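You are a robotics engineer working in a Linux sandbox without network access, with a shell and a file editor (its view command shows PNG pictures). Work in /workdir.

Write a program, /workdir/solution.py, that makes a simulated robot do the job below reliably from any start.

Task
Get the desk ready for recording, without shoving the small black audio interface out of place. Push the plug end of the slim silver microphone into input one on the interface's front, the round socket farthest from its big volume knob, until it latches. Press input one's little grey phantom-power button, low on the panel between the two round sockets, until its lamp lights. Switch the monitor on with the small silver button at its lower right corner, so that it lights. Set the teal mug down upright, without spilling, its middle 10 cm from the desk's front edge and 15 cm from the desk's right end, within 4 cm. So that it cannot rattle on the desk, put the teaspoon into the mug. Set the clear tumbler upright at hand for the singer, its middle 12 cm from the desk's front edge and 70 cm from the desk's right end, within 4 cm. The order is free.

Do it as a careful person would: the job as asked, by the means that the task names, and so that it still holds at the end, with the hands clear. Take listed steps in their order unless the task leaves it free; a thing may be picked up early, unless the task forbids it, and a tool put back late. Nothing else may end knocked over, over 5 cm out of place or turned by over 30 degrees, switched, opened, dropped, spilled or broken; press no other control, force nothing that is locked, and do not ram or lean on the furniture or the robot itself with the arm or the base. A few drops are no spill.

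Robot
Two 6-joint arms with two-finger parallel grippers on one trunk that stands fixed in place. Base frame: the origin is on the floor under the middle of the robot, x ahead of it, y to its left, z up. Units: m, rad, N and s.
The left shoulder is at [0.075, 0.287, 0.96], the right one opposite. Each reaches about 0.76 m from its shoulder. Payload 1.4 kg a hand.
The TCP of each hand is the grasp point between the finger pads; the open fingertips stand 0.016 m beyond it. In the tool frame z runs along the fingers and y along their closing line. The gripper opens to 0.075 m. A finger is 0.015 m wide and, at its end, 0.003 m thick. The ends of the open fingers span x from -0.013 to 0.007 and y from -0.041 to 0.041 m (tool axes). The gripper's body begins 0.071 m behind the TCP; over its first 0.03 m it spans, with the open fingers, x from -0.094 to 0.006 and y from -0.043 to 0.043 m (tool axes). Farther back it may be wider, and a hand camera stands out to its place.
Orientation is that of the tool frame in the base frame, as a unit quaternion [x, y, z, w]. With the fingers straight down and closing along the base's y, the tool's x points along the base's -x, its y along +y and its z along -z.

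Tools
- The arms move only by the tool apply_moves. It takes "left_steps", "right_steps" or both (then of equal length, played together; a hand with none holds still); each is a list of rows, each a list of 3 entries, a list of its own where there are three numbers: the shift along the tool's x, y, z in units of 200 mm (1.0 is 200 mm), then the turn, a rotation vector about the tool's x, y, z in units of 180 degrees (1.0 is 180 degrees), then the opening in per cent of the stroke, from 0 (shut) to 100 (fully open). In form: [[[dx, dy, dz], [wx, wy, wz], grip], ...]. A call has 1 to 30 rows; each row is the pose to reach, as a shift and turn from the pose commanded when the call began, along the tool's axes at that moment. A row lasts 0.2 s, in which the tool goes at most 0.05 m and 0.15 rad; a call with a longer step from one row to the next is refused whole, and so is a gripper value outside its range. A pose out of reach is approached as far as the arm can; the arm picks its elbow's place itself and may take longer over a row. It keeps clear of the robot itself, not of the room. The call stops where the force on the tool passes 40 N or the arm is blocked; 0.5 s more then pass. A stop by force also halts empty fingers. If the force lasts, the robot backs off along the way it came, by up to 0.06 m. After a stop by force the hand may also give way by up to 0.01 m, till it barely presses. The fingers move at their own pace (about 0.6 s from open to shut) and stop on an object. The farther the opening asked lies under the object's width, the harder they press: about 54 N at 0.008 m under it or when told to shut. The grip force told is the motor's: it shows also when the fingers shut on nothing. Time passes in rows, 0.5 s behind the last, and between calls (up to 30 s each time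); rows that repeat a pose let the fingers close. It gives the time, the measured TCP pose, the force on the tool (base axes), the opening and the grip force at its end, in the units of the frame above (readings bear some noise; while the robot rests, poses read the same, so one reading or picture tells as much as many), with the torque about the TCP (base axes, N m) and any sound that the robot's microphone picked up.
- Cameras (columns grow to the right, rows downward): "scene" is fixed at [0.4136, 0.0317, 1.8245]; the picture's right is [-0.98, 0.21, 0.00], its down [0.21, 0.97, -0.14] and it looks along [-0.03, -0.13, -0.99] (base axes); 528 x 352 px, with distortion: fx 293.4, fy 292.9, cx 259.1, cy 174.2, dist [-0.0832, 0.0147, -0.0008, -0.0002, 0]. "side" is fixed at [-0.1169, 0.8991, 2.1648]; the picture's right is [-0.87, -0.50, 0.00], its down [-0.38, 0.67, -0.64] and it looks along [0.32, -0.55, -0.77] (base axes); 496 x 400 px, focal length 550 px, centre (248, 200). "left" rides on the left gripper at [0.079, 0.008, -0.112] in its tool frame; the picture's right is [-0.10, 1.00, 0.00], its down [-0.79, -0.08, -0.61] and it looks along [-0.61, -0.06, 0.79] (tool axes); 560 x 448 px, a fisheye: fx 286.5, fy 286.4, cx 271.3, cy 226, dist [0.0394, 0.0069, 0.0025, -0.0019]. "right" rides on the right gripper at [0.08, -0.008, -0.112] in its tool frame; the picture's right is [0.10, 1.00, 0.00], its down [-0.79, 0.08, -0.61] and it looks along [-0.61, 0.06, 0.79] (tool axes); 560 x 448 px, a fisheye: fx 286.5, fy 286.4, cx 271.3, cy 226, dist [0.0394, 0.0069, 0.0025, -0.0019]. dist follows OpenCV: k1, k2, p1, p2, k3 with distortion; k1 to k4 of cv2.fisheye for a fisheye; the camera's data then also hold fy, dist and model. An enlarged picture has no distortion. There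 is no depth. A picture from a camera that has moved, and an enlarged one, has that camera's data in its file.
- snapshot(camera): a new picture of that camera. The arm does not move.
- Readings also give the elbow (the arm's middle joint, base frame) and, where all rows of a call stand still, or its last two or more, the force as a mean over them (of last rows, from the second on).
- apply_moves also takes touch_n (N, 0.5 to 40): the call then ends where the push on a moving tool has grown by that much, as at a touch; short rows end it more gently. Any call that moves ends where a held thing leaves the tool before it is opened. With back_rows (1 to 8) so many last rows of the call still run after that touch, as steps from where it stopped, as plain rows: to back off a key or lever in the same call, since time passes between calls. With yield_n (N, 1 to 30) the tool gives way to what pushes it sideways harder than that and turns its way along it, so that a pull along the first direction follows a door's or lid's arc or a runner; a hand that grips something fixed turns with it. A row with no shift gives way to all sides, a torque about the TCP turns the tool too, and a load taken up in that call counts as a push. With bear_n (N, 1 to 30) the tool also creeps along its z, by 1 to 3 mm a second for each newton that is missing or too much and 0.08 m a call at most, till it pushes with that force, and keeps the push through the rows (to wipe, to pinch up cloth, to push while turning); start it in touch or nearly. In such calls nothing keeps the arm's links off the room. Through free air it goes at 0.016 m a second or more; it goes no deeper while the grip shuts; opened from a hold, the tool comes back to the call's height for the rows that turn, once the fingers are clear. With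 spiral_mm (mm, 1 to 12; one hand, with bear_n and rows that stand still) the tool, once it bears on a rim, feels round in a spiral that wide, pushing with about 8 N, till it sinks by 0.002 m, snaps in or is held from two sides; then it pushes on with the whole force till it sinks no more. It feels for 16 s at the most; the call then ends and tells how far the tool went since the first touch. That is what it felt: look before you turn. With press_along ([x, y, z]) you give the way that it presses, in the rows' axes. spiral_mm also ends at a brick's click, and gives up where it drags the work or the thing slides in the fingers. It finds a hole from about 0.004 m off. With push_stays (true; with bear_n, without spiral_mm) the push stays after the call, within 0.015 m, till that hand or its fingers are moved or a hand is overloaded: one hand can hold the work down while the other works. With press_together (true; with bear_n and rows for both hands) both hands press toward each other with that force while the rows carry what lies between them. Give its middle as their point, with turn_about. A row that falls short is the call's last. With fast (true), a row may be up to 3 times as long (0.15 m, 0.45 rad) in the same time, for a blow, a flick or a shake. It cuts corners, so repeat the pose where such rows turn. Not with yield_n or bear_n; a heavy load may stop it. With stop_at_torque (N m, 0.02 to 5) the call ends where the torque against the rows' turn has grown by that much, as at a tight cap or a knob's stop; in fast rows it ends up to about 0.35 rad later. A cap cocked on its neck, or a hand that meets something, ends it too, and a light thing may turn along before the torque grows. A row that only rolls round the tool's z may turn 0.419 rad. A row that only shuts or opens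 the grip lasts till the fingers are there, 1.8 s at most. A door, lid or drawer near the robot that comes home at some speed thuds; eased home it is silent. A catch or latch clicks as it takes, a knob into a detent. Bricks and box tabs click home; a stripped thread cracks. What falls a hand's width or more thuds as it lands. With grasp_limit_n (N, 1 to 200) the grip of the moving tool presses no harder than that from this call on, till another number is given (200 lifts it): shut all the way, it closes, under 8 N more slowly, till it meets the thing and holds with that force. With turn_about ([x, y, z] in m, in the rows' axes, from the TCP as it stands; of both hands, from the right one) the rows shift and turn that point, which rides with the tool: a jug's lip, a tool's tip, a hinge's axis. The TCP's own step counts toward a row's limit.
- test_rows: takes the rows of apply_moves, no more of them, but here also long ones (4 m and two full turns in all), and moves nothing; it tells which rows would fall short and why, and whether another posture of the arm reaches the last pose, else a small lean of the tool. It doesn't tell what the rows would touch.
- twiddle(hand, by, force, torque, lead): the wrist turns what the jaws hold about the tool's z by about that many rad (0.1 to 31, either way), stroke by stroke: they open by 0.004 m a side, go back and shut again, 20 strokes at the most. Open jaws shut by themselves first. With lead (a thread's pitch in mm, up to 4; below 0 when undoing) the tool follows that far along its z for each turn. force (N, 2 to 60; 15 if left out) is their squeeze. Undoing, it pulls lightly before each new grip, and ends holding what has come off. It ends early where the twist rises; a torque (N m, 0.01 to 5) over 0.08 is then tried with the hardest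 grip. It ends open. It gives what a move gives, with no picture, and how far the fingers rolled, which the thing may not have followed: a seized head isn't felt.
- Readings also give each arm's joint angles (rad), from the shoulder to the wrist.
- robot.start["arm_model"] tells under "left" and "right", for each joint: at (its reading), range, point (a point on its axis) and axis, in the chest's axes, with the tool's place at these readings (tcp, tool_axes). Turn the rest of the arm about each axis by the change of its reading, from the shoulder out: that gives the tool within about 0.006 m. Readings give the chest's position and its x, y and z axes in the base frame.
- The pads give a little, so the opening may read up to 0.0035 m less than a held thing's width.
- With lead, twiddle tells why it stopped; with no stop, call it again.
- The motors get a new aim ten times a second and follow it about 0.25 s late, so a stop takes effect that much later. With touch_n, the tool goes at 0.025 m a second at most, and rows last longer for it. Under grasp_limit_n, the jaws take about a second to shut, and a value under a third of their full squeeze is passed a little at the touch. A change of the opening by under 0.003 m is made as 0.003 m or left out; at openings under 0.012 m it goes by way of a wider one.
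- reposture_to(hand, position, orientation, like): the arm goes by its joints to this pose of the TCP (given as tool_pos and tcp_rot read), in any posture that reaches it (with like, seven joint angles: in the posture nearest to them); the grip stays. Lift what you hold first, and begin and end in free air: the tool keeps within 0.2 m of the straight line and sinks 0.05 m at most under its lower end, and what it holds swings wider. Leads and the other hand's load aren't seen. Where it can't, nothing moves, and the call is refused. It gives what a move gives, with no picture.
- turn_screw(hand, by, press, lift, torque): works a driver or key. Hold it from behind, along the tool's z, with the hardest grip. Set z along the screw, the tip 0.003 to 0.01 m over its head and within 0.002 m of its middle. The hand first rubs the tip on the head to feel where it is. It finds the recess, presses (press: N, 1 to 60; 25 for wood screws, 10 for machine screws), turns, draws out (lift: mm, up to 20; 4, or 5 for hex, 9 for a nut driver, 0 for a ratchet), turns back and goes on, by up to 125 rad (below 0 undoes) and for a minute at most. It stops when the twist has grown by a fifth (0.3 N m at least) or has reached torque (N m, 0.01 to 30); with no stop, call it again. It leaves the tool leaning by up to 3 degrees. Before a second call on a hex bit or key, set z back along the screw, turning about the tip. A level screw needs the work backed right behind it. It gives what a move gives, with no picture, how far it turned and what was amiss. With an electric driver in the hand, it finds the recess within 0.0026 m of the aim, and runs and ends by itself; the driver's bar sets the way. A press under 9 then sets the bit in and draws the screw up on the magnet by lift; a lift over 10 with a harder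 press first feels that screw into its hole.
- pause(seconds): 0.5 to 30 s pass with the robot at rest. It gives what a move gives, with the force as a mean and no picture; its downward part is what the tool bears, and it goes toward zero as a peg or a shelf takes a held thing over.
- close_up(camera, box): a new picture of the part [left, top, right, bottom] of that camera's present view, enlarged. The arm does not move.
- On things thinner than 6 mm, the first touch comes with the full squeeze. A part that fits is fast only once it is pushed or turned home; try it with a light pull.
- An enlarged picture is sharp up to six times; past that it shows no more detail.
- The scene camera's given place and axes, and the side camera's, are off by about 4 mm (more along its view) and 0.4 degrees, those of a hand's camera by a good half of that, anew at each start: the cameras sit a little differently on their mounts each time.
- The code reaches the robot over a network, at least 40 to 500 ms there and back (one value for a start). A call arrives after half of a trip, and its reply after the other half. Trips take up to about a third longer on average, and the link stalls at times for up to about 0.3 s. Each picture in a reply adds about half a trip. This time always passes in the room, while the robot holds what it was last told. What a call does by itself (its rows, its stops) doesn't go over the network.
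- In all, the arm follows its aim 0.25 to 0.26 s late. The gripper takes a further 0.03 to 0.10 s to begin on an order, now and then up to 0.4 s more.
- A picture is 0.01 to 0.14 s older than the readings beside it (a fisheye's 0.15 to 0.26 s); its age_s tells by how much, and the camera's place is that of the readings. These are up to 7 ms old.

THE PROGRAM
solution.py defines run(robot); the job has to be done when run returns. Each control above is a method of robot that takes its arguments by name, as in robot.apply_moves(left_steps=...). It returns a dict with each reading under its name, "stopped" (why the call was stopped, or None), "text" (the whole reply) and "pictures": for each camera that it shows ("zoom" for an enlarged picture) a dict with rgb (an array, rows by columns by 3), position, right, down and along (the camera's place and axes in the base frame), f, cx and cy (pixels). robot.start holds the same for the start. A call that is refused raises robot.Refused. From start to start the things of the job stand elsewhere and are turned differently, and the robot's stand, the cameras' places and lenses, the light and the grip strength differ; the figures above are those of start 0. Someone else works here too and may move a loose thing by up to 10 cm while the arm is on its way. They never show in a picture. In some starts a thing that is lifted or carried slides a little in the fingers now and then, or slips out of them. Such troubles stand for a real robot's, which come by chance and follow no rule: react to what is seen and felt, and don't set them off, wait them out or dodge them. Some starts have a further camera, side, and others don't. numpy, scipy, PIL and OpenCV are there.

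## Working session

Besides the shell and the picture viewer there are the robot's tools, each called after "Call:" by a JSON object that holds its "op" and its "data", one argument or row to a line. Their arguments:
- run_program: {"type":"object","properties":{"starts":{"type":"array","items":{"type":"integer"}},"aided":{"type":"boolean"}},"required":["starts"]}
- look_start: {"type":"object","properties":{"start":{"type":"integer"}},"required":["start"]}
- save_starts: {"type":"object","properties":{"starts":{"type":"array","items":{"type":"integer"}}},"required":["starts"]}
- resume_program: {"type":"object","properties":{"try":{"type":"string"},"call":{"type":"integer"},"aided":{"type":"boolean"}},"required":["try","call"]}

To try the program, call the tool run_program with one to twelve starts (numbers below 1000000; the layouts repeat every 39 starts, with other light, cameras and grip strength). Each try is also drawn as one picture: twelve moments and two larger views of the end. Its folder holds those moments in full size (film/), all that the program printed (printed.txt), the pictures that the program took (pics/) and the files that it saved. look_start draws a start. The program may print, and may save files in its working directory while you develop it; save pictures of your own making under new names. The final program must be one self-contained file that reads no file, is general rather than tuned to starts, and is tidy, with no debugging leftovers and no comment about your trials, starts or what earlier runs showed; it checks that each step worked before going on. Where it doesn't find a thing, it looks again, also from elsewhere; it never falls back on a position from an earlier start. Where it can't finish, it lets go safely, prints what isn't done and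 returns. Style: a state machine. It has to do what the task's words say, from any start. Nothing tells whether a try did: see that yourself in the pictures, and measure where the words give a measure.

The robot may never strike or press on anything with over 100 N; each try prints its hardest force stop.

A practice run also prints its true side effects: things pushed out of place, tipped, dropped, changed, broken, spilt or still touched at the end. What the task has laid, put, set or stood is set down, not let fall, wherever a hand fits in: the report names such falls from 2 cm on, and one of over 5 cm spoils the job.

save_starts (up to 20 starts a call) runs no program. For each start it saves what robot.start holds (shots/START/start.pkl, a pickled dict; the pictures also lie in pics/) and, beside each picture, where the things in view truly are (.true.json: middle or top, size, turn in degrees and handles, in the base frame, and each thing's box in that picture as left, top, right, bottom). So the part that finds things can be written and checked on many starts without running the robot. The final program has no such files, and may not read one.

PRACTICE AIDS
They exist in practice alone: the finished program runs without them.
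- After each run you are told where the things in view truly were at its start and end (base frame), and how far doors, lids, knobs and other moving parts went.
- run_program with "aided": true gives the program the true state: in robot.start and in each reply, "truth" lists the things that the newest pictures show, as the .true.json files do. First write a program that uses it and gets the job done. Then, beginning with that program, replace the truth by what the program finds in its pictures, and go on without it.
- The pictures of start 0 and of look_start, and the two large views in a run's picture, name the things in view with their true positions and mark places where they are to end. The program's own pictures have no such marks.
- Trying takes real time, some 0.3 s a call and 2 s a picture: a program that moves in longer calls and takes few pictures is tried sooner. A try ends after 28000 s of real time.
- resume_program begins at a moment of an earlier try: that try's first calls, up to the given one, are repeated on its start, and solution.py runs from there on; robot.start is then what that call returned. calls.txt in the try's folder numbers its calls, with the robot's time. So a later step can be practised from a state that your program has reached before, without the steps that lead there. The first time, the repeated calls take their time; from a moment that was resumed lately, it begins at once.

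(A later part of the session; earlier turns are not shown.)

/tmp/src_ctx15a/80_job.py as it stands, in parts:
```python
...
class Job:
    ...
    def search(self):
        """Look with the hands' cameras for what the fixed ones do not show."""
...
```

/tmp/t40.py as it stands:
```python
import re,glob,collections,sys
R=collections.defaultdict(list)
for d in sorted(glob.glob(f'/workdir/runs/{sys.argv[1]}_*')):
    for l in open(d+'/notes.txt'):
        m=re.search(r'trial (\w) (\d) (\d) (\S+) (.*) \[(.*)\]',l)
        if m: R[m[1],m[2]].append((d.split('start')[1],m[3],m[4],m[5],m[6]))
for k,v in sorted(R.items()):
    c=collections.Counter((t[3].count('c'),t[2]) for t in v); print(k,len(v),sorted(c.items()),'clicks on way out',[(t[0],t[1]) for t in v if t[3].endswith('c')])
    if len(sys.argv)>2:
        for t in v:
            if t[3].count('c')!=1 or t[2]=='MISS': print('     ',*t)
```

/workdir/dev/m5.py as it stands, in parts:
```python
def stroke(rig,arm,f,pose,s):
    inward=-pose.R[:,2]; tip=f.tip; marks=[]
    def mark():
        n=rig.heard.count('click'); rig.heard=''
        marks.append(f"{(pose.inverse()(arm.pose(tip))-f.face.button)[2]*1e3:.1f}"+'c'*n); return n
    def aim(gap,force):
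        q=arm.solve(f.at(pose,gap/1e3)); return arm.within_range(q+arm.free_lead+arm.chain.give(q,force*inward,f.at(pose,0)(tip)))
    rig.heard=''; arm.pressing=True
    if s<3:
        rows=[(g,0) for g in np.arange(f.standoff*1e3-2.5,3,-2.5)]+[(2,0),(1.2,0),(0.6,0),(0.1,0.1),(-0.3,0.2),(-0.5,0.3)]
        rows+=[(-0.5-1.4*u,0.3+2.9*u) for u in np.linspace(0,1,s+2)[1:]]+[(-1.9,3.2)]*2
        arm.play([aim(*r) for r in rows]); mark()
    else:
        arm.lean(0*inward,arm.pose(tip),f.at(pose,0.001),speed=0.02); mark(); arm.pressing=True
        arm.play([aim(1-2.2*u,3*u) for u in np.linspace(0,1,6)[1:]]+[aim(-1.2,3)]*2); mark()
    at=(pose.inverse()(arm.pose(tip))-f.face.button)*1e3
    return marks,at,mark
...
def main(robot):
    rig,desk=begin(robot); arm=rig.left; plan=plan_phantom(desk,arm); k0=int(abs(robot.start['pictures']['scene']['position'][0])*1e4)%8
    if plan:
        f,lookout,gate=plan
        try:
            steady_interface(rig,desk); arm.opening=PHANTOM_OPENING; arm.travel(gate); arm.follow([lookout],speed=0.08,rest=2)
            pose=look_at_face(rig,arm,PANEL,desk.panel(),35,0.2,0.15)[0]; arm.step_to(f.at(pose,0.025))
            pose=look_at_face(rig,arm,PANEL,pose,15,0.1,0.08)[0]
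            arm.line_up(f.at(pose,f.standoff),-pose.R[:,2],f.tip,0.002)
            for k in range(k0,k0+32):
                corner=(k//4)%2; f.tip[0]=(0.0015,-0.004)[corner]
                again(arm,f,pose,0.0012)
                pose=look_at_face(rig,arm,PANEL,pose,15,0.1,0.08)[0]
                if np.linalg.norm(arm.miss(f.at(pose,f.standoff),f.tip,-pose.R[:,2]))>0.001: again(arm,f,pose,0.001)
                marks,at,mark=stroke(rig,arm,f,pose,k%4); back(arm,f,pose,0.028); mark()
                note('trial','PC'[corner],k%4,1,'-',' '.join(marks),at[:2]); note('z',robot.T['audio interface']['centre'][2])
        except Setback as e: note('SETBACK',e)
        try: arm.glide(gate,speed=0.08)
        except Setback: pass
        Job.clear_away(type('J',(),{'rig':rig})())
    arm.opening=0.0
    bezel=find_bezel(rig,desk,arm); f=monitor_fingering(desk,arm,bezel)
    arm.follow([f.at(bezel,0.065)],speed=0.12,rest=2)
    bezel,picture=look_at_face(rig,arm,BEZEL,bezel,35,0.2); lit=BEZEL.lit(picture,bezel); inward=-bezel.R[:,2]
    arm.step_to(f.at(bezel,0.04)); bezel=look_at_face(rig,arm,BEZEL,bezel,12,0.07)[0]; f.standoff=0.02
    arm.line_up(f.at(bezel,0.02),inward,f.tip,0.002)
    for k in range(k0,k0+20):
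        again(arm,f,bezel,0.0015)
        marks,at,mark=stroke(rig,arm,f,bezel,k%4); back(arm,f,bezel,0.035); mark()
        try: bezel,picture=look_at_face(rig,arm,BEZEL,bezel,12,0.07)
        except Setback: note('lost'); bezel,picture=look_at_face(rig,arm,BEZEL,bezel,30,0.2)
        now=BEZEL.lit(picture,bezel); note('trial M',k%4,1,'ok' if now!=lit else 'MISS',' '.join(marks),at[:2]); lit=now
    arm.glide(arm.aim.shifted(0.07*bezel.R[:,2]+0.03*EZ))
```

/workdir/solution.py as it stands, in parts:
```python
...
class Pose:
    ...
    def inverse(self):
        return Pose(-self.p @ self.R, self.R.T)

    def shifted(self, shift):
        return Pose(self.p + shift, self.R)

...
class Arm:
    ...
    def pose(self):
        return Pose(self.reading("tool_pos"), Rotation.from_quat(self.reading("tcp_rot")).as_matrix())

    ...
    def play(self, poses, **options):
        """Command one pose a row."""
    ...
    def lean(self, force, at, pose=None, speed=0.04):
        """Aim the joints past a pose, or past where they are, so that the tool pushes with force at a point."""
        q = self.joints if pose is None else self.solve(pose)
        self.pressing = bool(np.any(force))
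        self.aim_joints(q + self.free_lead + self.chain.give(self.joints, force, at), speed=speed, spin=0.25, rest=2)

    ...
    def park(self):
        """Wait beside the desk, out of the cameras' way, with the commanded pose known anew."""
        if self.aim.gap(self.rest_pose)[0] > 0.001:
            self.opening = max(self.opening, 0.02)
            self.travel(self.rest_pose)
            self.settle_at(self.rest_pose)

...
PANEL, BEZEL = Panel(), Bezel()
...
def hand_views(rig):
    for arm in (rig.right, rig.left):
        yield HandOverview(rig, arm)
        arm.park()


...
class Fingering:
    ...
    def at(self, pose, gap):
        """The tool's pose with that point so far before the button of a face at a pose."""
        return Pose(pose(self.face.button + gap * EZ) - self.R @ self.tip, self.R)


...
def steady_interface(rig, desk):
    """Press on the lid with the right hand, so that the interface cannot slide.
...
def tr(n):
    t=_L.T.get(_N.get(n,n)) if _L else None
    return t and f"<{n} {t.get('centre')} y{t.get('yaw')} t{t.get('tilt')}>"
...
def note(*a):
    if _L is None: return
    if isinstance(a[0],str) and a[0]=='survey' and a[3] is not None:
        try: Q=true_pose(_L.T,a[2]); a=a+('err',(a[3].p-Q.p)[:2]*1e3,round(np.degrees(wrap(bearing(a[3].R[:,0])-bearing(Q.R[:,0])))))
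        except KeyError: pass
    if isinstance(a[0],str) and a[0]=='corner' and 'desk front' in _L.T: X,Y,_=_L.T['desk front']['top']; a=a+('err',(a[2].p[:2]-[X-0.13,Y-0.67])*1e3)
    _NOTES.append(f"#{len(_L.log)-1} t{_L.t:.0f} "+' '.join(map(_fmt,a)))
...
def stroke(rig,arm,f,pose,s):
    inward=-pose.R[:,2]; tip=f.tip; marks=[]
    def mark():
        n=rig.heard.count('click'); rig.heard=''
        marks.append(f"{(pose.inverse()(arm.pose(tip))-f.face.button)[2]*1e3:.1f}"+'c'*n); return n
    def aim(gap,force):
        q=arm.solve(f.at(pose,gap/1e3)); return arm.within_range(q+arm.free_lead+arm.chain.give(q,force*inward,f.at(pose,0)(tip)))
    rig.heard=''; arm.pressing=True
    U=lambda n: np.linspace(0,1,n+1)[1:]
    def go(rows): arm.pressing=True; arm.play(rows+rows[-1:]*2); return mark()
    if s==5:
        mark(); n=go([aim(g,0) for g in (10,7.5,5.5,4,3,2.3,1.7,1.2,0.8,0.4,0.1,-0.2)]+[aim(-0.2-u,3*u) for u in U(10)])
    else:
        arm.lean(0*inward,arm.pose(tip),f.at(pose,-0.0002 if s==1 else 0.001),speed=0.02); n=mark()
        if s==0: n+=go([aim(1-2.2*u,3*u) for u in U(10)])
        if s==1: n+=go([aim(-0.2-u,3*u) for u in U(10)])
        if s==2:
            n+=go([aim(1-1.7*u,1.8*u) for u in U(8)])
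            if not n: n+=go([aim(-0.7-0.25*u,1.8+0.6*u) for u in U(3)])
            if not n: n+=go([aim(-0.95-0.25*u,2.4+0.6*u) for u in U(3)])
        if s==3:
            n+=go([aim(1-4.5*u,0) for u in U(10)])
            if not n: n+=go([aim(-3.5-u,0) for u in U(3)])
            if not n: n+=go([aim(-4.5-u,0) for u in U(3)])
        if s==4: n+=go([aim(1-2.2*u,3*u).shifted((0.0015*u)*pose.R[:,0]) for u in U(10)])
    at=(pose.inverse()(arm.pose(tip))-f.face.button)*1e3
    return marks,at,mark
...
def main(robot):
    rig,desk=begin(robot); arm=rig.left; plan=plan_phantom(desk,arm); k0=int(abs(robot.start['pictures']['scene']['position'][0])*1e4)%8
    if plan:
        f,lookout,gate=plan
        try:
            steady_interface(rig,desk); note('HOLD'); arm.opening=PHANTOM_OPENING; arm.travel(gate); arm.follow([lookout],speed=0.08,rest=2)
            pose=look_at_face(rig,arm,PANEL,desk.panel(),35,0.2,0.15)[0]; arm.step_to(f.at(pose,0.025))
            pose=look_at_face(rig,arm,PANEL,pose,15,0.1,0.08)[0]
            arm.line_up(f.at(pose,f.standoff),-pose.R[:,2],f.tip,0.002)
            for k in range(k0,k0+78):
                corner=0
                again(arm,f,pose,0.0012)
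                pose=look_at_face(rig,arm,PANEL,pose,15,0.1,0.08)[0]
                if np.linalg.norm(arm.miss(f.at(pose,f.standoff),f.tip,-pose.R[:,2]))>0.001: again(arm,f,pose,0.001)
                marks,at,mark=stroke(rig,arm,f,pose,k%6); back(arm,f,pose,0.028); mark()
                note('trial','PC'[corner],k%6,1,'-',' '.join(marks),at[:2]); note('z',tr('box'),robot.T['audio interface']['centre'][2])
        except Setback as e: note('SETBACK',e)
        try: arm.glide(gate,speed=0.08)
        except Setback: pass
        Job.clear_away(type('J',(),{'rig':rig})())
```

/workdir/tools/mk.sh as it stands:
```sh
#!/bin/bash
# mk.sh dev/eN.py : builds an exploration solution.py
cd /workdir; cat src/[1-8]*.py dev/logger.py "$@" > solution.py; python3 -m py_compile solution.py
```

Call:
{"op": "run_program", "data": {
  "starts": [0,1,6,9,11,18,30],
  "aided": true
}}

```text
start 0: the program ran to its end; ended at 1344 s after 716 calls; force stops 0; side effects: none; picture: runs/065_start0/film.png
truly, at the start (base frame, m): audio interface middle [0.555, -0.057, 0.761], turned -84.0 degrees; mug middle [0.394, -0.339, 0.775], turned 103.0 degrees; desk front top [0.385, 0.25, 0.728], turned -90.0 degrees; teaspoon middle [0.336, -0.147, 0.735], turned 14.0 degrees; tumbler middle [0.449, 0.307, 0.774], turned -91.0 degrees; condenser microphone middle [0.332, 0.2, 0.738], turned -90.0 degrees; input one gain knob middle [0.48, 0.003, 0.78], turned to 0.0 degrees (shut 0.0, open 270.0); input two gain knob middle [0.484, -0.04, 0.781], turned to 0.0 degrees (shut 0.0, open 270.0); monitor mix knob middle [0.487, -0.059, 0.78], turned to 135.0 degrees (shut 0.0, open 270.0); main volume knob middle [0.492, -0.129, 0.776], turned to 45.0 degrees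 (shut 0.0, open 270.0); memory card middle [0.546, 0.182, 0.729], turned -78.0 degrees; headphone volume knob middle [0.497, -0.158, 0.783], turned to 0.0 degrees (shut 0.0, open 270.0); headphone plug middle [0.502, -0.158, 0.755], turned -84.0 degrees
truly, at the end (base frame, m): audio interface middle [0.556, -0.057, 0.761], turned -84.0 degrees; input one phantom power button middle [0.482, 0.002, 0.762], slid to -0.0 (shut 0.0, open 0.002); monitor power button middle [0.721, 0.135, 0.868], slid to -0.0 (shut 0.0, open 0.002); mug middle [0.394, -0.339, 0.775], turned 103.0 degrees; desk front top [0.385, 0.25, 0.728], turned -90.0 degrees; teaspoon middle [0.336, -0.147, 0.735], turned 14.0 degrees; tumbler middle [0.449, 0.307, 0.774], turned -91.0 degrees
truly, parts that move: input one gain knob turns from 0 (shut) to 270 (open) degrees: 0 at the start, 0 to 0 on the way, 0 at the end; input two gain knob turns from 0 (shut) to 270 (open) degrees: 0 at the start, 0 to 0 on the way, 0 at the end; monitor mix knob turns from 0 (shut) to 270 (open) degrees: 135 at the start, 135 to 135 on the way, 135 at the end; main volume knob turns from 0 (shut) to 270 (open) degrees: 45 at the start, 45 to 45 on the way, 45 at the end; headphone volume knob turns from 0 (shut) to 270 (open) degrees: 0 at the start, 0 to 0 on the way, 0 at the end; monitor power button slides from 0 (shut) to 2 (open) mm: -0 at the start, -0 to -0 on the way, -0 at the end; right speaker power switch turns from -11 (shut) to 11 (open) degrees: -11 at the start, -11 to -11 on the way, -11 at the end; enter key slides from 0 (shut) to 2 (open) mm: -0 at the start, -0 to -0 on the way, -0 at the end

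start 1: the program ran to its end; ended at 280 s after 157 calls; force stops 0; side effects: none; picture: runs/065_start1/film.png
truly, at the start (base frame, m): audio interface middle [0.559, -0.111, 0.761], turned -79.0 degrees; mug middle [0.496, -0.325, 0.775], turned 83.0 degrees; desk front top [0.385, 0.2, 0.728], turned -90.0 degrees; teaspoon middle [0.347, -0.085, 0.735], turned -48.0 degrees; tumbler middle [0.448, 0.308, 0.774], turned -109.0 degrees; condenser microphone middle [0.332, 0.15, 0.738], turned -90.0 degrees; monitor mix knob middle [0.491, -0.119, 0.779], turned to 135.0 degrees (shut 0.0, open 270.0); input two gain knob middle [0.487, -0.101, 0.78], turned to 0.0 degrees (shut 0.0, open 270.0); main volume knob middle [0.502, -0.189, 0.776], turned to 45.0 degrees (shut 0.0, open 270.0); headphone volume knob middle [0.51, -0.217, 0.783], turned to 0.0 degrees (shut 0.0, open 270.0); input one gain knob middle [0.478, -0.058, 0.779], turned to 0.0 degrees (shut 0.0, open 270.0); headphone plug middle [0.515, -0.217, 0.755], turned -79.0 degrees; memory card middle [0.546, 0.132, 0.729], turned -78.0 degrees; enter key middle [0.584, 0.19, 0.736], slid to -0.0 (shut 0.0, open 0.002); keypad point key middle [0.584, 0.208, 0.736], slid to -0.0 (shut 0.0, open 0.002); keypad zero key middle [0.583, 0.234, 0.736], slid to -0.0 (shut 0.0, open 0.002)
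truly, at the end (base frame, m): audio interface middle [0.544, -0.102, 0.752], turned -87.0 degrees; input one phantom power button middle [0.474, -0.039, 0.741], slid to -0.0 (shut 0.0, open 0.002); monitor power button middle [0.721, 0.085, 0.868], slid to -0.0 (shut 0.0, open 0.002); mug middle [0.496, -0.325, 0.775], turned 83.0 degrees; desk front top [0.385, 0.2, 0.728], turned -90.0 degrees; teaspoon middle [0.347, -0.085, 0.735], turned -48.0 degrees; tumbler middle [0.448, 0.308, 0.774], turned -109.0 degrees; wireless mouse middle [0.39, 0.62, 0.752], turned -90.0 degrees
truly, parts that move: monitor mix knob turns from 0 (shut) to 270 (open) degrees: 135 at the start, 135 to 135 on the way, 135 at the end; input two gain knob turns from 0 (shut) to 270 (open) degrees: 0 at the start, 0 to 0 on the way, 0 at the end; main volume knob turns from 0 (shut) to 270 (open) degrees: 45 at the start, 45 to 45 on the way, 45 at the end; headphone volume knob turns from 0 (shut) to 270 (open) degrees: 0 at the start, 0 to 0 on the way, 0 at the end; input one gain knob turns from 0 (shut) to 270 (open) degrees: 0 at the start, 0 to 2.1 on the way, 2.1 at the end; enter key slides from 0 (shut) to 2 (open) mm: -0 at the start, -0 to -0 on the way, -0 at the end; keypad point key slides from 0 (shut) to 2 (open) mm: -0 at the start, -0 to -0 on the way, -0 at the end; keypad zero key slides from 0 (shut) to 2 (open) mm: -0 at the start, -0 to -0 on the way, -0 at the end

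start 6: the program ran to its end; ended at 1220 s after 670 calls; force stops 0; side effects: interface was pushed out of place; picture: runs/065_start6/film.png
truly, at the start (base frame, m): audio interface middle [0.605, -0.057, 0.761], turned -84.0 degrees; mug middle [0.487, -0.361, 0.775], turned -130.0 degrees; desk front top [0.435, 0.25, 0.728], turned -90.0 degrees; teaspoon middle [0.358, -0.213, 0.735], turned 5.0 degrees; tumbler middle [0.481, 0.279, 0.774], turned -109.0 degrees; condenser microphone middle [0.382, 0.2, 0.738], turned -90.0 degrees; input one gain knob middle [0.53, 0.003, 0.78], turned to 0.0 degrees (shut 0.0, open 270.0); monitor mix knob middle [0.537, -0.058, 0.78], turned to 135.0 degrees (shut 0.0, open 270.0); input two gain knob middle [0.534, -0.04, 0.781], turned to 0.0 degrees (shut 0.0, open 270.0); main volume knob middle [0.542, -0.129, 0.776], turned to 45.0 degrees (shut 0.0, open 270.0); headphone volume knob middle [0.547, -0.158, 0.783], turned to 0.0 degrees (shut 0.0, open 270.0); headphone plug middle [0.552, -0.158, 0.755], turned -84.0 degrees
truly, at the end (base frame, m): audio interface middle [0.605, -0.053, 0.751], turned -86.0 degrees; input one phantom power button middle [0.535, 0.009, 0.741], slid to -0.0 (shut 0.0, open 0.002); monitor power button middle [0.771, 0.135, 0.868], slid to -0.0 (shut 0.0, open 0.002); mug middle [0.487, -0.361, 0.775], turned -130.0 degrees; desk front top [0.435, 0.25, 0.728], turned -90.0 degrees; teaspoon middle [0.358, -0.213, 0.735], turned 5.0 degrees; tumbler middle [0.481, 0.279, 0.774], turned -109.0 degrees
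truly, parts that move: input one gain knob turns from 0 (shut) to 270 (open) degrees: 0 at the start, 0 to 2.7 on the way, 2.7 at the end; monitor mix knob turns from 0 (shut) to 270 (open) degrees: 135 at the start, 135 to 135 on the way, 135 at the end; input two gain knob turns from 0 (shut) to 270 (open) degrees: 0 at the start, 0 to 0 on the way, 0 at the end; main volume knob turns from 0 (shut) to 270 (open) degrees: 45 at the start, 44.4 to 45 on the way, 44.4 at the end; headphone volume knob turns from 0 (shut) to 270 (open) degrees: 0 at the start, 0 to 0 on the way, 0 at the end; monitor power button slides from 0 (shut) to 2 (open) mm: -0 at the start, -0 to -0 on the way, -0 at the end; input one phantom power button slides from 0 (shut) to 2 (open) mm: -0 at the start, -0 to 1.5 on the way, -0 at the end; right speaker power switch turns from -11 (shut) to 11 (open) degrees: -11 at the start, -11 to -11 on the way, -11 at the end

start 9: the program ran to its end; ended at 792 s after 408 calls; force stops 0; side effects: none; picture: runs/065_start9/film.png
truly, at the start (base frame, m): audio interface middle [0.505, -0.057, 0.761], turned -84.0 degrees; mug middle [0.456, -0.236, 0.775], turned -31.0 degrees; desk front top [0.335, 0.25, 0.728], turned -90.0 degrees; teaspoon middle [0.271, -0.189, 0.735], turned -33.0 degrees; tumbler middle [0.386, 0.33, 0.774], turned -63.0 degrees; headphone volume knob middle [0.447, -0.158, 0.783], turned to 0.0 degrees (shut 0.0, open 270.0); main volume knob middle [0.442, -0.129, 0.776], turned to 45.0 degrees (shut 0.0, open 270.0); monitor mix knob middle [0.437, -0.059, 0.78], turned to 135.0 degrees (shut 0.0, open 270.0); input two gain knob middle [0.434, -0.04, 0.781], turned to 0.0 degrees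 (shut 0.0, open 270.0); headphone plug middle [0.452, -0.158, 0.755], turned -84.0 degrees; condenser microphone middle [0.282, 0.2, 0.738], turned -90.0 degrees; input one gain knob middle [0.43, 0.003, 0.78], turned to 0.0 degrees (shut 0.0, open 270.0); memory card middle [0.496, 0.182, 0.729], turned -78.0 degrees; right speaker power switch middle [0.67, -0.133, 1.109], turned to -11.0 degrees (shut -11.0, open 11.0); enter key middle [0.534, 0.24, 0.736], slid to -0.0 (shut 0.0, open 0.002); keypad point key middle [0.534, 0.258, 0.736], slid to -0.0 (shut 0.0, open 0.002)
truly, at the end (base frame, m): audio interface middle [0.505, -0.054, 0.751], turned -86.0 degrees; input one phantom power button middle [0.435, 0.009, 0.741], slid to -0.0 (shut 0.0, open 0.002); mug middle [0.456, -0.236, 0.775], turned -24.0 degrees; desk front top [0.335, 0.25, 0.728], turned -90.0 degrees; teaspoon middle [0.271, -0.189, 0.735], turned -33.0 degrees; tumbler middle [0.386, 0.33, 0.774], turned -63.0 degrees; wireless mouse middle [0.34, 0.67, 0.752], turned -90.0 degrees; mouse pad middle [0.34, 0.67, 0.729], turned -90.0 degrees; right mouse button middle [0.369, 0.654, 0.762], slid to -0.0 (shut 0.0, open 0.001); scroll wheel middle [0.37, 0.67, 0.76], turned to 0.0 degrees (shut 0.0, open 360.0); left mouse button middle [0.369, 0.686, 0.762], slid to -0.0 (shut 0.0, open 0.001)
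truly, parts that move: headphone volume knob turns from 0 (shut) to 270 (open) degrees: 0 at the start, 0 to 0 on the way, 0 at the end; main volume knob turns from 0 (shut) to 270 (open) degrees: 45 at the start, 45 to 45 on the way, 45 at the end; monitor mix knob turns from 0 (shut) to 270 (open) degrees: 135 at the start, 135 to 135 on the way, 135 at the end; input two gain knob turns from 0 (shut) to 270 (open) degrees: 0 at the start, 0 to 0 on the way, 0 at the end; input one gain knob turns from 0 (shut) to 270 (open) degrees: 0 at the start, 0 to 0.1 on the way, 0.1 at the end; right speaker power switch turns from -11 (shut) to 11 (open) degrees: -11 at the start, -11 to -11 on the way, -11 at the end; enter key slides from 0 (shut) to 2 (open) mm: -0 at the start, -0 to -0 on the way, -0 at the end; keypad point key slides from 0 (shut) to 2 (open) mm: -0 at the start, -0 to -0 on the way, -0 at the end

start 11: the program ran to its end; ended at 1236 s after 685 calls; force stops 0; side effects: none; picture: runs/065_start11/film.png
truly, at the start (base frame, m): audio interface middle [0.655, -0.057, 0.761], turned -84.0 degrees; mug middle [0.424, -0.318, 0.775], turned 165.0 degrees; desk front top [0.485, 0.25, 0.728], turned -90.0 degrees; teaspoon middle [0.413, -0.222, 0.735], turned 11.0 degrees; tumbler middle [0.526, 0.374, 0.774], turned 73.0 degrees; condenser microphone middle [0.432, 0.2, 0.738], turned -90.0 degrees; headphone volume knob middle [0.597, -0.158, 0.783], turned to 0.0 degrees (shut 0.0, open 270.0); main volume knob middle [0.592, -0.129, 0.776], turned to 45.0 degrees (shut 0.0, open 270.0); monitor mix knob middle [0.587, -0.059, 0.78], turned to 135.0 degrees (shut 0.0, open 270.0); input two gain knob middle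 [0.584, -0.04, 0.781], turned to 0.0 degrees (shut 0.0, open 270.0); headphone plug middle [0.602, -0.158, 0.755], turned -84.0 degrees; input one gain knob middle [0.58, 0.003, 0.78], turned to 0.0 degrees (shut 0.0, open 270.0)
truly, at the end (base frame, m): audio interface middle [0.663, -0.065, 0.752], turned -83.0 degrees; input one phantom power button middle [0.589, -0.007, 0.741], slid to -0.0 (shut 0.0, open 0.002); mug middle [0.424, -0.318, 0.775], turned 165.0 degrees; desk front top [0.485, 0.25, 0.728], turned -90.0 degrees; teaspoon middle [0.413, -0.222, 0.735], turned 11.0 degrees; tumbler middle [0.526, 0.374, 0.774], turned 73.0 degrees
truly, parts that move: headphone volume knob turns from 0 (shut) to 270 (open) degrees: 0 at the start, 0 to 0 on the way, 0 at the end; main volume knob turns from 0 (shut) to 270 (open) degrees: 45 at the start, 45 to 45 on the way, 45 at the end; monitor mix knob turns from 0 (shut) to 270 (open) degrees: 135 at the start, 135 to 135 on the way, 135 at the end; input two gain knob turns from 0 (shut) to 270 (open) degrees: 0 at the start, 0 to 0 on the way, 0 at the end; input one gain knob turns from 0 (shut) to 270 (open) degrees: 0 at the start, 0 to 0.1 on the way, 0.1 at the end; right speaker power switch turns from -11 (shut) to 11 (open) degrees: -11 at the start, -11 to -11 on the way, -11 at the end; enter key slides from 0 (shut) to 2 (open) mm: -0 at the start, -0 to -0 on the way, -0 at the end; input one phantom power button slides from 0 (shut) to 2 (open) mm: -0 at the start, -0 to 1.5 on the way, -0 at the end

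start 18: the program ran to its end; ended at 211 s after 129 calls; force stops 0; side effects: none; picture: runs/065_start18/film.png
truly, at the start (base frame, m): audio interface middle [0.605, -0.007, 0.761], turned -84.0 degrees; mug middle [0.433, -0.293, 0.775], turned -92.0 degrees; desk front top [0.435, 0.3, 0.728], turned -90.0 degrees; teaspoon middle [0.377, -0.151, 0.735], turned 154.0 degrees; tumbler middle [0.524, 0.33, 0.774], turned -156.0 degrees; condenser microphone middle [0.382, 0.25, 0.738], turned -90.0 degrees; input one gain knob middle [0.53, 0.053, 0.78], turned to 0.0 degrees (shut 0.0, open 270.0); input two gain knob middle [0.534, 0.01, 0.781], turned to 0.0 degrees (shut 0.0, open 270.0); monitor mix knob middle [0.537, -0.009, 0.78], turned to 135.0 degrees (shut 0.0, open 270.0); memory card middle [0.596, 0.232, 0.729], turned -78.0 degrees; main volume knob middle [0.542, -0.079, 0.776], turned to 45.0 degrees (shut 0.0, open 270.0); headphone volume knob middle [0.547, -0.108, 0.783], turned to 0.0 degrees (shut 0.0, open 270.0)
truly, at the end (base frame, m): audio interface middle [0.601, -0.006, 0.751], turned -85.0 degrees; input one phantom power button middle [0.529, 0.055, 0.741], slid to -0.0 (shut 0.0, open 0.002); mug middle [0.433, -0.293, 0.775], turned -92.0 degrees; desk front top [0.435, 0.3, 0.728], turned -90.0 degrees; teaspoon middle [0.377, -0.151, 0.735], turned 154.0 degrees; tumbler middle [0.524, 0.33, 0.774], turned -156.0 degrees
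truly, parts that move: input one gain knob turns from 0 (shut) to 270 (open) degrees: 0 at the start, 0 to 0 on the way, 0 at the end; input two gain knob turns from 0 (shut) to 270 (open) degrees: 0 at the start, 0 to 0 on the way, 0 at the end; monitor mix knob turns from 0 (shut) to 270 (open) degrees: 135 at the start, 135 to 135 on the way, 135 at the end; main volume knob turns from 0 (shut) to 270 (open) degrees: 45 at the start, 45 to 45 on the way, 45 at the end; headphone volume knob turns from 0 (shut) to 270 (open) degrees: 0 at the start, 0 to 0 on the way, 0 at the end; monitor power button slides from 0 (shut) to 2 (open) mm: -0 at the start, -0 to -0 on the way, -0 at the end; right speaker power switch turns from -11 (shut) to 11 (open) degrees: -11 at the start, -11 to -11 on the way, -11 at the end; enter key slides from 0 (shut) to 2 (open) mm: -0 at the start, -0 to -0 on the way, -0 at the end

start 30: the program ran to its end; ended at 131 s after 71 calls; force stops 0; side effects: none; picture: runs/065_start30/film.png
truly, at the start (base frame, m): audio interface middle [0.555, -0.007, 0.761], turned -84.0 degrees; mug middle [0.449, -0.194, 0.775], turned -37.0 degrees; desk front top [0.385, 0.3, 0.728], turned -90.0 degrees; teaspoon middle [0.348, -0.033, 0.735], turned -120.0 degrees; tumbler middle [0.429, 0.323, 0.774], turned 171.0 degrees; condenser microphone middle [0.332, 0.25, 0.738], turned -90.0 degrees; input one gain knob middle [0.48, 0.053, 0.78], turned to 0.0 degrees (shut 0.0, open 270.0); input two gain knob middle [0.484, 0.01, 0.781], turned to 0.0 degrees (shut 0.0, open 270.0); monitor mix knob middle [0.487, -0.009, 0.78], turned to 135.0 degrees (shut 0.0, open 270.0); memory card middle [0.546, 0.232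, 0.729], turned -78.0 degrees; main volume knob middle [0.492, -0.079, 0.776], turned to 45.0 degrees (shut 0.0, open 270.0); headphone volume knob middle [0.497, -0.108, 0.783], turned to 0.0 degrees (shut 0.0, open 270.0); enter key middle [0.584, 0.29, 0.736], slid to -0.0 (shut 0.0, open 0.002); keypad point key middle [0.584, 0.308, 0.736], slid to -0.0 (shut 0.0, open 0.002); headphone plug middle [0.502, -0.108, 0.755], turned -84.0 degrees; keypad equals key middle [0.603, 0.291, 0.738], slid to -0.0 (shut 0.0, open 0.002)
truly, at the end (base frame, m): audio interface middle [0.55, -0.008, 0.752], turned -84.0 degrees; input one phantom power button middle [0.478, 0.052, 0.741], slid to -0.0 (shut 0.0, open 0.002); monitor power button middle [0.721, 0.185, 0.868], slid to -0.0 (shut 0.0, open 0.002); mug middle [0.449, -0.194, 0.775], turned -37.0 degrees; desk front top [0.385, 0.3, 0.728], turned -90.0 degrees; teaspoon middle [0.348, -0.033, 0.735], turned -120.0 degrees; tumbler middle [0.429, 0.323, 0.774], turned 171.0 degrees
truly, parts that move: input one gain knob turns from 0 (shut) to 270 (open) degrees: 0 at the start, 0 to 4.5 on the way, 4.5 at the end; input two gain knob turns from 0 (shut) to 270 (open) degrees: 0 at the start, 0 to 0 on the way, 0 at the end; monitor mix knob turns from 0 (shut) to 270 (open) degrees: 135 at the start, 135 to 135 on the way, 135 at the end; main volume knob turns from 0 (shut) to 270 (open) degrees: 45 at the start, 45 to 45 on the way, 45 at the end; headphone volume knob turns from 0 (shut) to 270 (open) degrees: 0 at the start, 0 to 0 on the way, 0 at the end; enter key slides from 0 (shut) to 2 (open) mm: -0 at the start, -0 to -0 on the way, -0 at the end; keypad point key slides from 0 (shut) to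 2 (open) mm: -0 at the start, -0 to -0 on the way, -0 at the end; keypad equals key slides from 0 (shut) to 2 (open) mm: -0 at the start, -0 to -0 on the way, -0 at the end
```

```bash
cd /workdir; python3 /tmp/t40.py 065 | cut -c1-230; cat > /tmp/t61.py <<'E'
import re,glob,sys
for d in sorted(glob.glob(f'/workdir/runs/{sys.argv[1]}_*')):
    L=open(d+'/notes.txt').read().splitlines()
    t0=[int(re.search(r' t(\d+)',l)[1]) for l in L if 'HOLD' in l][0]
    h=[l.split('hold')[1] for l in L if ' hold ' in l][0]
    Z=[(int(re.search(r' t(\d+)',l)[1])-t0,float(l.split()[-1])) for l in L if re.search(r' z <',l)] or [(0,0)]
    c=[t for t,z in Z if z<0.756]
    seq=''
    for i,l in enumerate(L):
        m=re.search(r'trial (\w) (\d) (\d) (\S+) (.*) \[(.*)\]',l)
        if m: n=m[5].count('c'); seq+=(str(n) if n!=1 else '.') if float(L[i+1].split()[-1])>0.756 else ('o?bcdefghi'[n] if n!=1 else '_')
    print(d[-7:],h,'n',len(Z),'COL' if c else 'ok',c[0] if c else Z[-1][0],[l[:90] for l in L if 'SETBACK' in l][:1]); print('    ',seq)
E
python3 /tmp/t61.py 065
```

```text
('P', '0') 47 [((1, '-'), 40), ((2, '-'), 6), ((3, '-'), 1)] clicks on way out []
('P', '1') 47 [((1, '-'), 41), ((2, '-'), 6)] clicks on way out []
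('P', '2') 46 [((1, '-'), 44), ((2, '-'), 1), ((4, '-'), 1)] clicks on way out []
('P', '3') 50 [((1, '-'), 36), ((2, '-'), 12), ((3, '-'), 2)] clicks on way out []
('P', '4') 47 [((1, '-'), 44), ((2, '-'), 2), ((3, '-'), 1)] clicks on way out []
('P', '5') 47 [((1, '-'), 39), ((2, '-'), 8)] clicks on way out []
_start0  [ 8.8 2.1 -2.9] <box [0.555, -0.057, 0.76] y-84.0 t81> n 78 ok 1256 []
     2..2......2....2..2..............................2.3..........................
_start1  [14.  4.5 0.8] <box [0.559, -0.112, 0.761] y-79.0 t81> n 13 COL 186 ["#146 t252 SETBACK the interface's panel is not in sight"]
     ............c
start11  [ 8.9 3.3 19.5] <box [0.655, -0.057, 0.761] y-84.0 t81> n 78 COL 29 []
     b__db________b___________bb_________b______c________b________b______________b_
start18  [ 9.1 2.2 -1.6] <box [0.605, -0.007, 0.761] y-84.0 t81> n 7 ok 127 ["#118 t185 SETBACK the interface's panel is not in sight"]
     ..2....
start30  [ 7.7 4.8 12.3] <box [0.555, -0.006, 0.761] y-84.0 t81> n 1 COL 35 ["#60 t103 SETBACK the interface's panel is not in sight"]
     _
_start6  [9.8 2.4 6. ] <box [0.605, -0.057, 0.761] y-84.0 t81> n 78 COL 93 []
     ....cb___b_____b__b__b____bb___b___b_b_b_____________b_________bb____b___b___b
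_start9  [18.7 1.9 -8.1] <box [0.505, -0.057, 0.761] y-84.0 t81> n 29 COL 671 ['#397 t764 SETBACK the left arm stopped early: out of reach']
     ....2.....................b__
```

```bash
cd /workdir; cp /tmp/src_ctx15a/* src/; python3 - <<'E'
import re,glob,numpy as np,collections
for s in '0124':
    rows=[]
    for d in sorted(glob.glob(f'/workdir/runs/065_*')):
        for l in open(d+'/notes.txt'):
            m=re.search(r'trial (\w) (\d) (\d) (\S+) (.*) \[(.*)\]',l)
            if m and m[2]==s:
                w=m[5].split(); rows.append((len(w)-2,m[5].count('c'),float(w[0].strip('c')),float(w[-2].strip('c')),*map(float,m[6].split())))
    G=np.array(rows); y=G[:,1]>1
    print(s,collections.Counter(G[:,0]),'single',G[~y,2:].mean(0).round(2),G[~y,2:].std(0).round(2),'dbl a',G[y,4],'depth',G[y,3])
E
```

```text
0 Counter({np.float64(1.0): 47}) single [ 0.95 -1.88 -1.14  0.62] [0.42 0.44 0.77 1.17] dbl a [-2.    -1.116 -0.898 -0.778 -1.318 -0.726 -2.1  ] depth [-1.4 -1.9 -1.9 -2.  -1.3 -2.  -2.4]
1 Counter({np.float64(1.0): 47}) single [ 0.5  -1.66 -0.72  0.74] [0.42 0.28 0.67 1.06] dbl a [-0.323 -0.452 -0.165 -1.7   -1.5   -1.19 ] depth [-1.5 -1.7 -2.  -2.2 -1.9 -1. ]
2 Counter({np.float64(1.0): 46}) single [ 0.92 -1.31 -0.66  0.59] [0.42 0.31 0.76 0.85] dbl a [-1.6 -1.4] depth [-2.  -2.1]
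4 Counter({np.float64(1.0): 47}) single [ 0.96 -1.89 -0.65  0.84] [0.4  0.34 0.66 0.88] dbl a [-1.025 -7.6   -0.598] depth [-2.1 -2.  -2. ]
```

```bash
cd /workdir; ls runs/065_start6 runs/065_start6/film; tail -3 runs/065_start6/notes.txt; grep -E " z <" runs/065_start6/notes.txt | sed -E 's/ 0\.7[0-9]+$//' | awk 'NR<9 || NR%10==0' | cut -c1-80; tail -2 runs/065_start6/calls.txt | cut -c1-200
```

```text
runs/065_start6:
calls.txt
film
film.png
log.pkl
notes.txt
pics
printed.txt
solution.py

runs/065_start6/film:
00_0s.png
01_43s.png
02_92s.png
03_132s.png
04_194s.png
05_304s.png
06_420s.png
07_644s.png
08_753s.png
09_881s.png
10_1087s.png
11_1220s.png
#659 t1193 trial P 5 1 - 13.2 -2.1cc 27.6 [-0.242 0.692]
#659 t1193 z <box [0.605, -0.053, 0.751] y-86.0 t90> 0.751
#670 t1220 end real 1.53e+03 cpu 24.2
#54 t90 z <box [0.605, -0.057, 0.761] y-84.0 t81>
#60 t101 z <box [0.605, -0.057, 0.761] y-84.0 t81>
#72 t123 z <box [0.605, -0.057, 0.761] y-84.0 t81>
#78 t133 z <box [0.605, -0.057, 0.761] y-84.0 t81>
#86 t148 z <box [0.603, -0.055, 0.751] y-85.0 t90>
#93 t162 z <box [0.603, -0.055, 0.751] y-85.0 t90>
#99 t172 z <box [0.603, -0.055, 0.751] y-85.0 t90>
#107 t187 z <box [0.603, -0.055, 0.751] y-85.0 t90>
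#125 t219 z <box [0.603, -0.055, 0.751] y-85.0 t90>
#189 t337 z <box [0.604, -0.055, 0.751] y-86.0 t90>
#259 t465 z <box [0.604, -0.055, 0.751] y-86.0 t90>
#340 t612 z <box [0.604, -0.054, 0.751] y-86.0 t90>
#412 t743 z <box [0.605, -0.054, 0.751] y-86.0 t90>
#504 t911 z <box [0.605, -0.054, 0.751] y-86.0 t90>
#595 t1076 z <box [0.605, -0.053, 0.751] y-86.0 t90>
669 1218.9 s apply_moves
670 1219.8 s reposture_to
```

```bash
cd /workdir; python3 - <<'E'
from PIL import Image
import glob
for r in ('065_start6','065_start9'):
    f=sorted(glob.glob(f'runs/{r}/film/*'))[-1]; print(Image.open(f).size, Image.open(f'runs/{r}/film.png').size)
E
ls runs/065_start6/pics | tail -3; ls runs/065_start6/pics | sed 's/.*_//' | sort | uniq -c
```

```text
(640, 400) (1280, 1000)
(640, 400) (1280, 1000)
700_zoom.png
716_zoom.json
716_zoom.png
      1 left.json
      1 left.png
      1 right.json
      1 right.png
      1 scene.json
      1 scene.png
      1 side.json
      1 side.png
     90 zoom.json
     90 zoom.png
```

View /workdir/runs/065_start6/film.png

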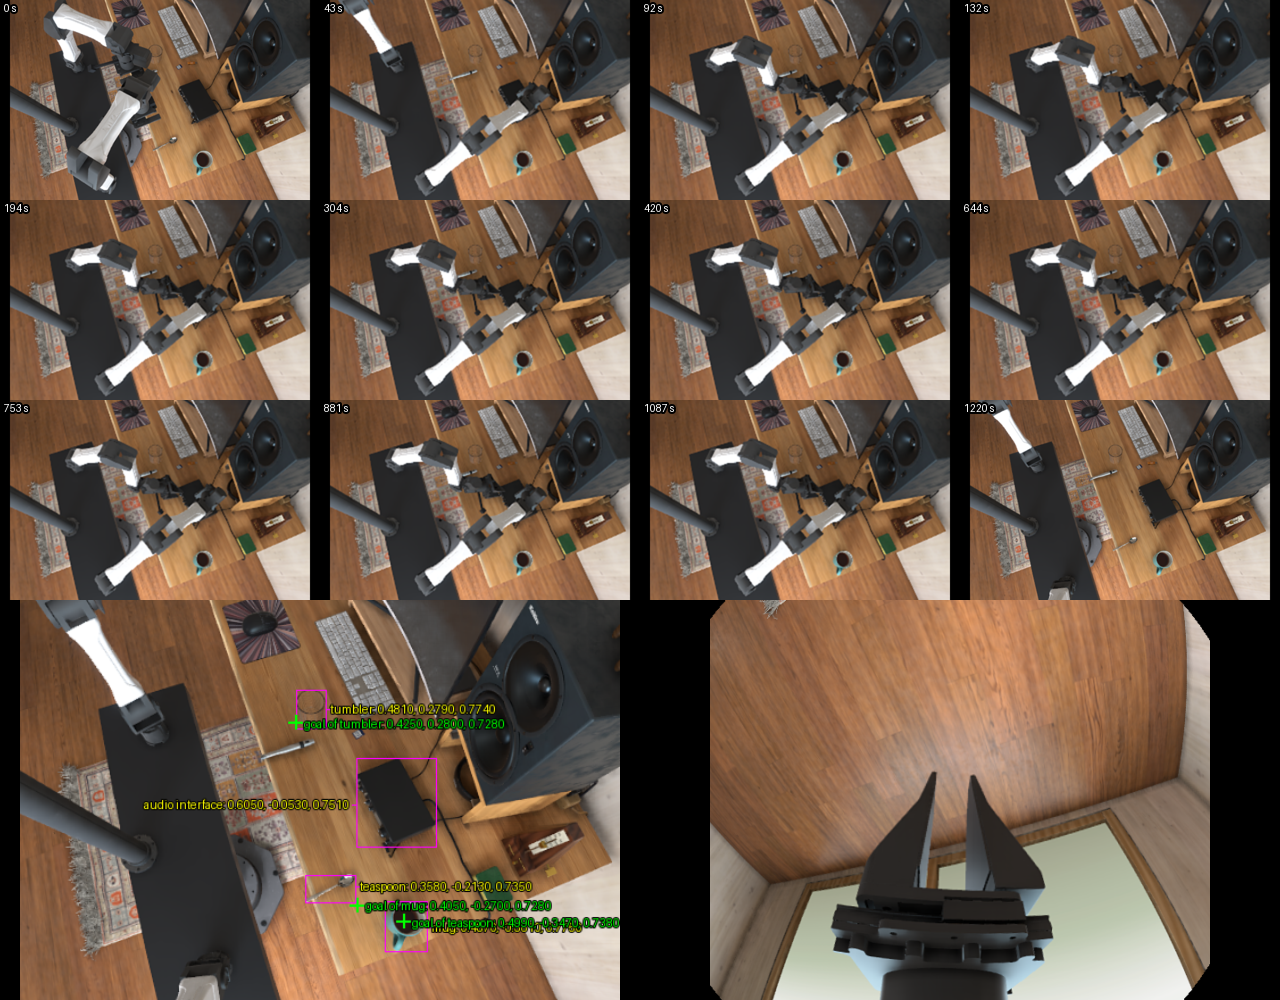

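```bash
cd /workdir
python3 - <<'E'
s=open('/workdir/dev/m5.py').read()
a=s.index("    if s<3:"); b=s.index("    at=(pose.inverse()")
s=s[:a]+'''    U=lambda n: np.linspace(0,1,n+1)[1:]
    def go(rows): arm.pressing=True; arm.play(rows+rows[-1:]*2); return mark()
    key=f.face.name; F=FORCE.setdefault(key,1.6 if f.face is PANEL else 2.4)
    slide=0.0005*pose.R[:,0]*(f.face is PANEL)
    def A(F,u=1): return aim(1-u*(1+0.4*F),u*F).shifted(u*F*slide)
    arm.lean(0*inward,arm.pose(tip),f.at(pose,0.001),speed=0.02); n=mark()
    n+=go([A(F,u) for u in U((8,4,2)[s])])
    FORCE[key]+=-0.05 if n else 0.25
    marks.insert(0,f"F{F:.1f}")
    for _ in range(5):
        if not n: n+=go([A(F+0.25),A(F+0.5)]); F+=0.5
'''+s[b:]
s="FORCE={}\n"+s
s=s.replace("for k in range(k0,k0+32):\n                corner=(k//4)%2; f.tip[0]=(0.0015,-0.004)[corner]","for k in range(k0,k0+36):\n                corner=0")
s=s.replace("k%4","k%3").replace("k0,k0+20","k0,k0+66")
s=s.replace("steady_interface(rig,desk);","steady_interface(rig,desk); note('HOLD');")
s=s.replace("note('z',robot.T['audio interface']['centre'][2])","note('z',tr('box'),robot.T['audio interface']['centre'][2])")
s+="    arm.park()\n"
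open('/workdir/dev/m9.py','w').write(s)
E
tools/mk.sh dev/m9.py; grep -n "0.072\|SOCKET =" solution.py; for d in runs/061_*; do echo -n "$(basename $d) $(grep -c 'trial M' $d/notes.txt) "; done
```

```text
1127:    SOCKET = Pose([-0.0645, 0.0895, -0.0215], np.c_[-EY, EZ, -EX])
1899:    spot = panel([0.072, 0.0215, -0.035])
061_start0 20 061_start1 20 061_start17 20 061_start24 20 061_start26 20 061_start27 20 061_start3 20 061_start4 20 061_start5 0 061_start6 20 
```

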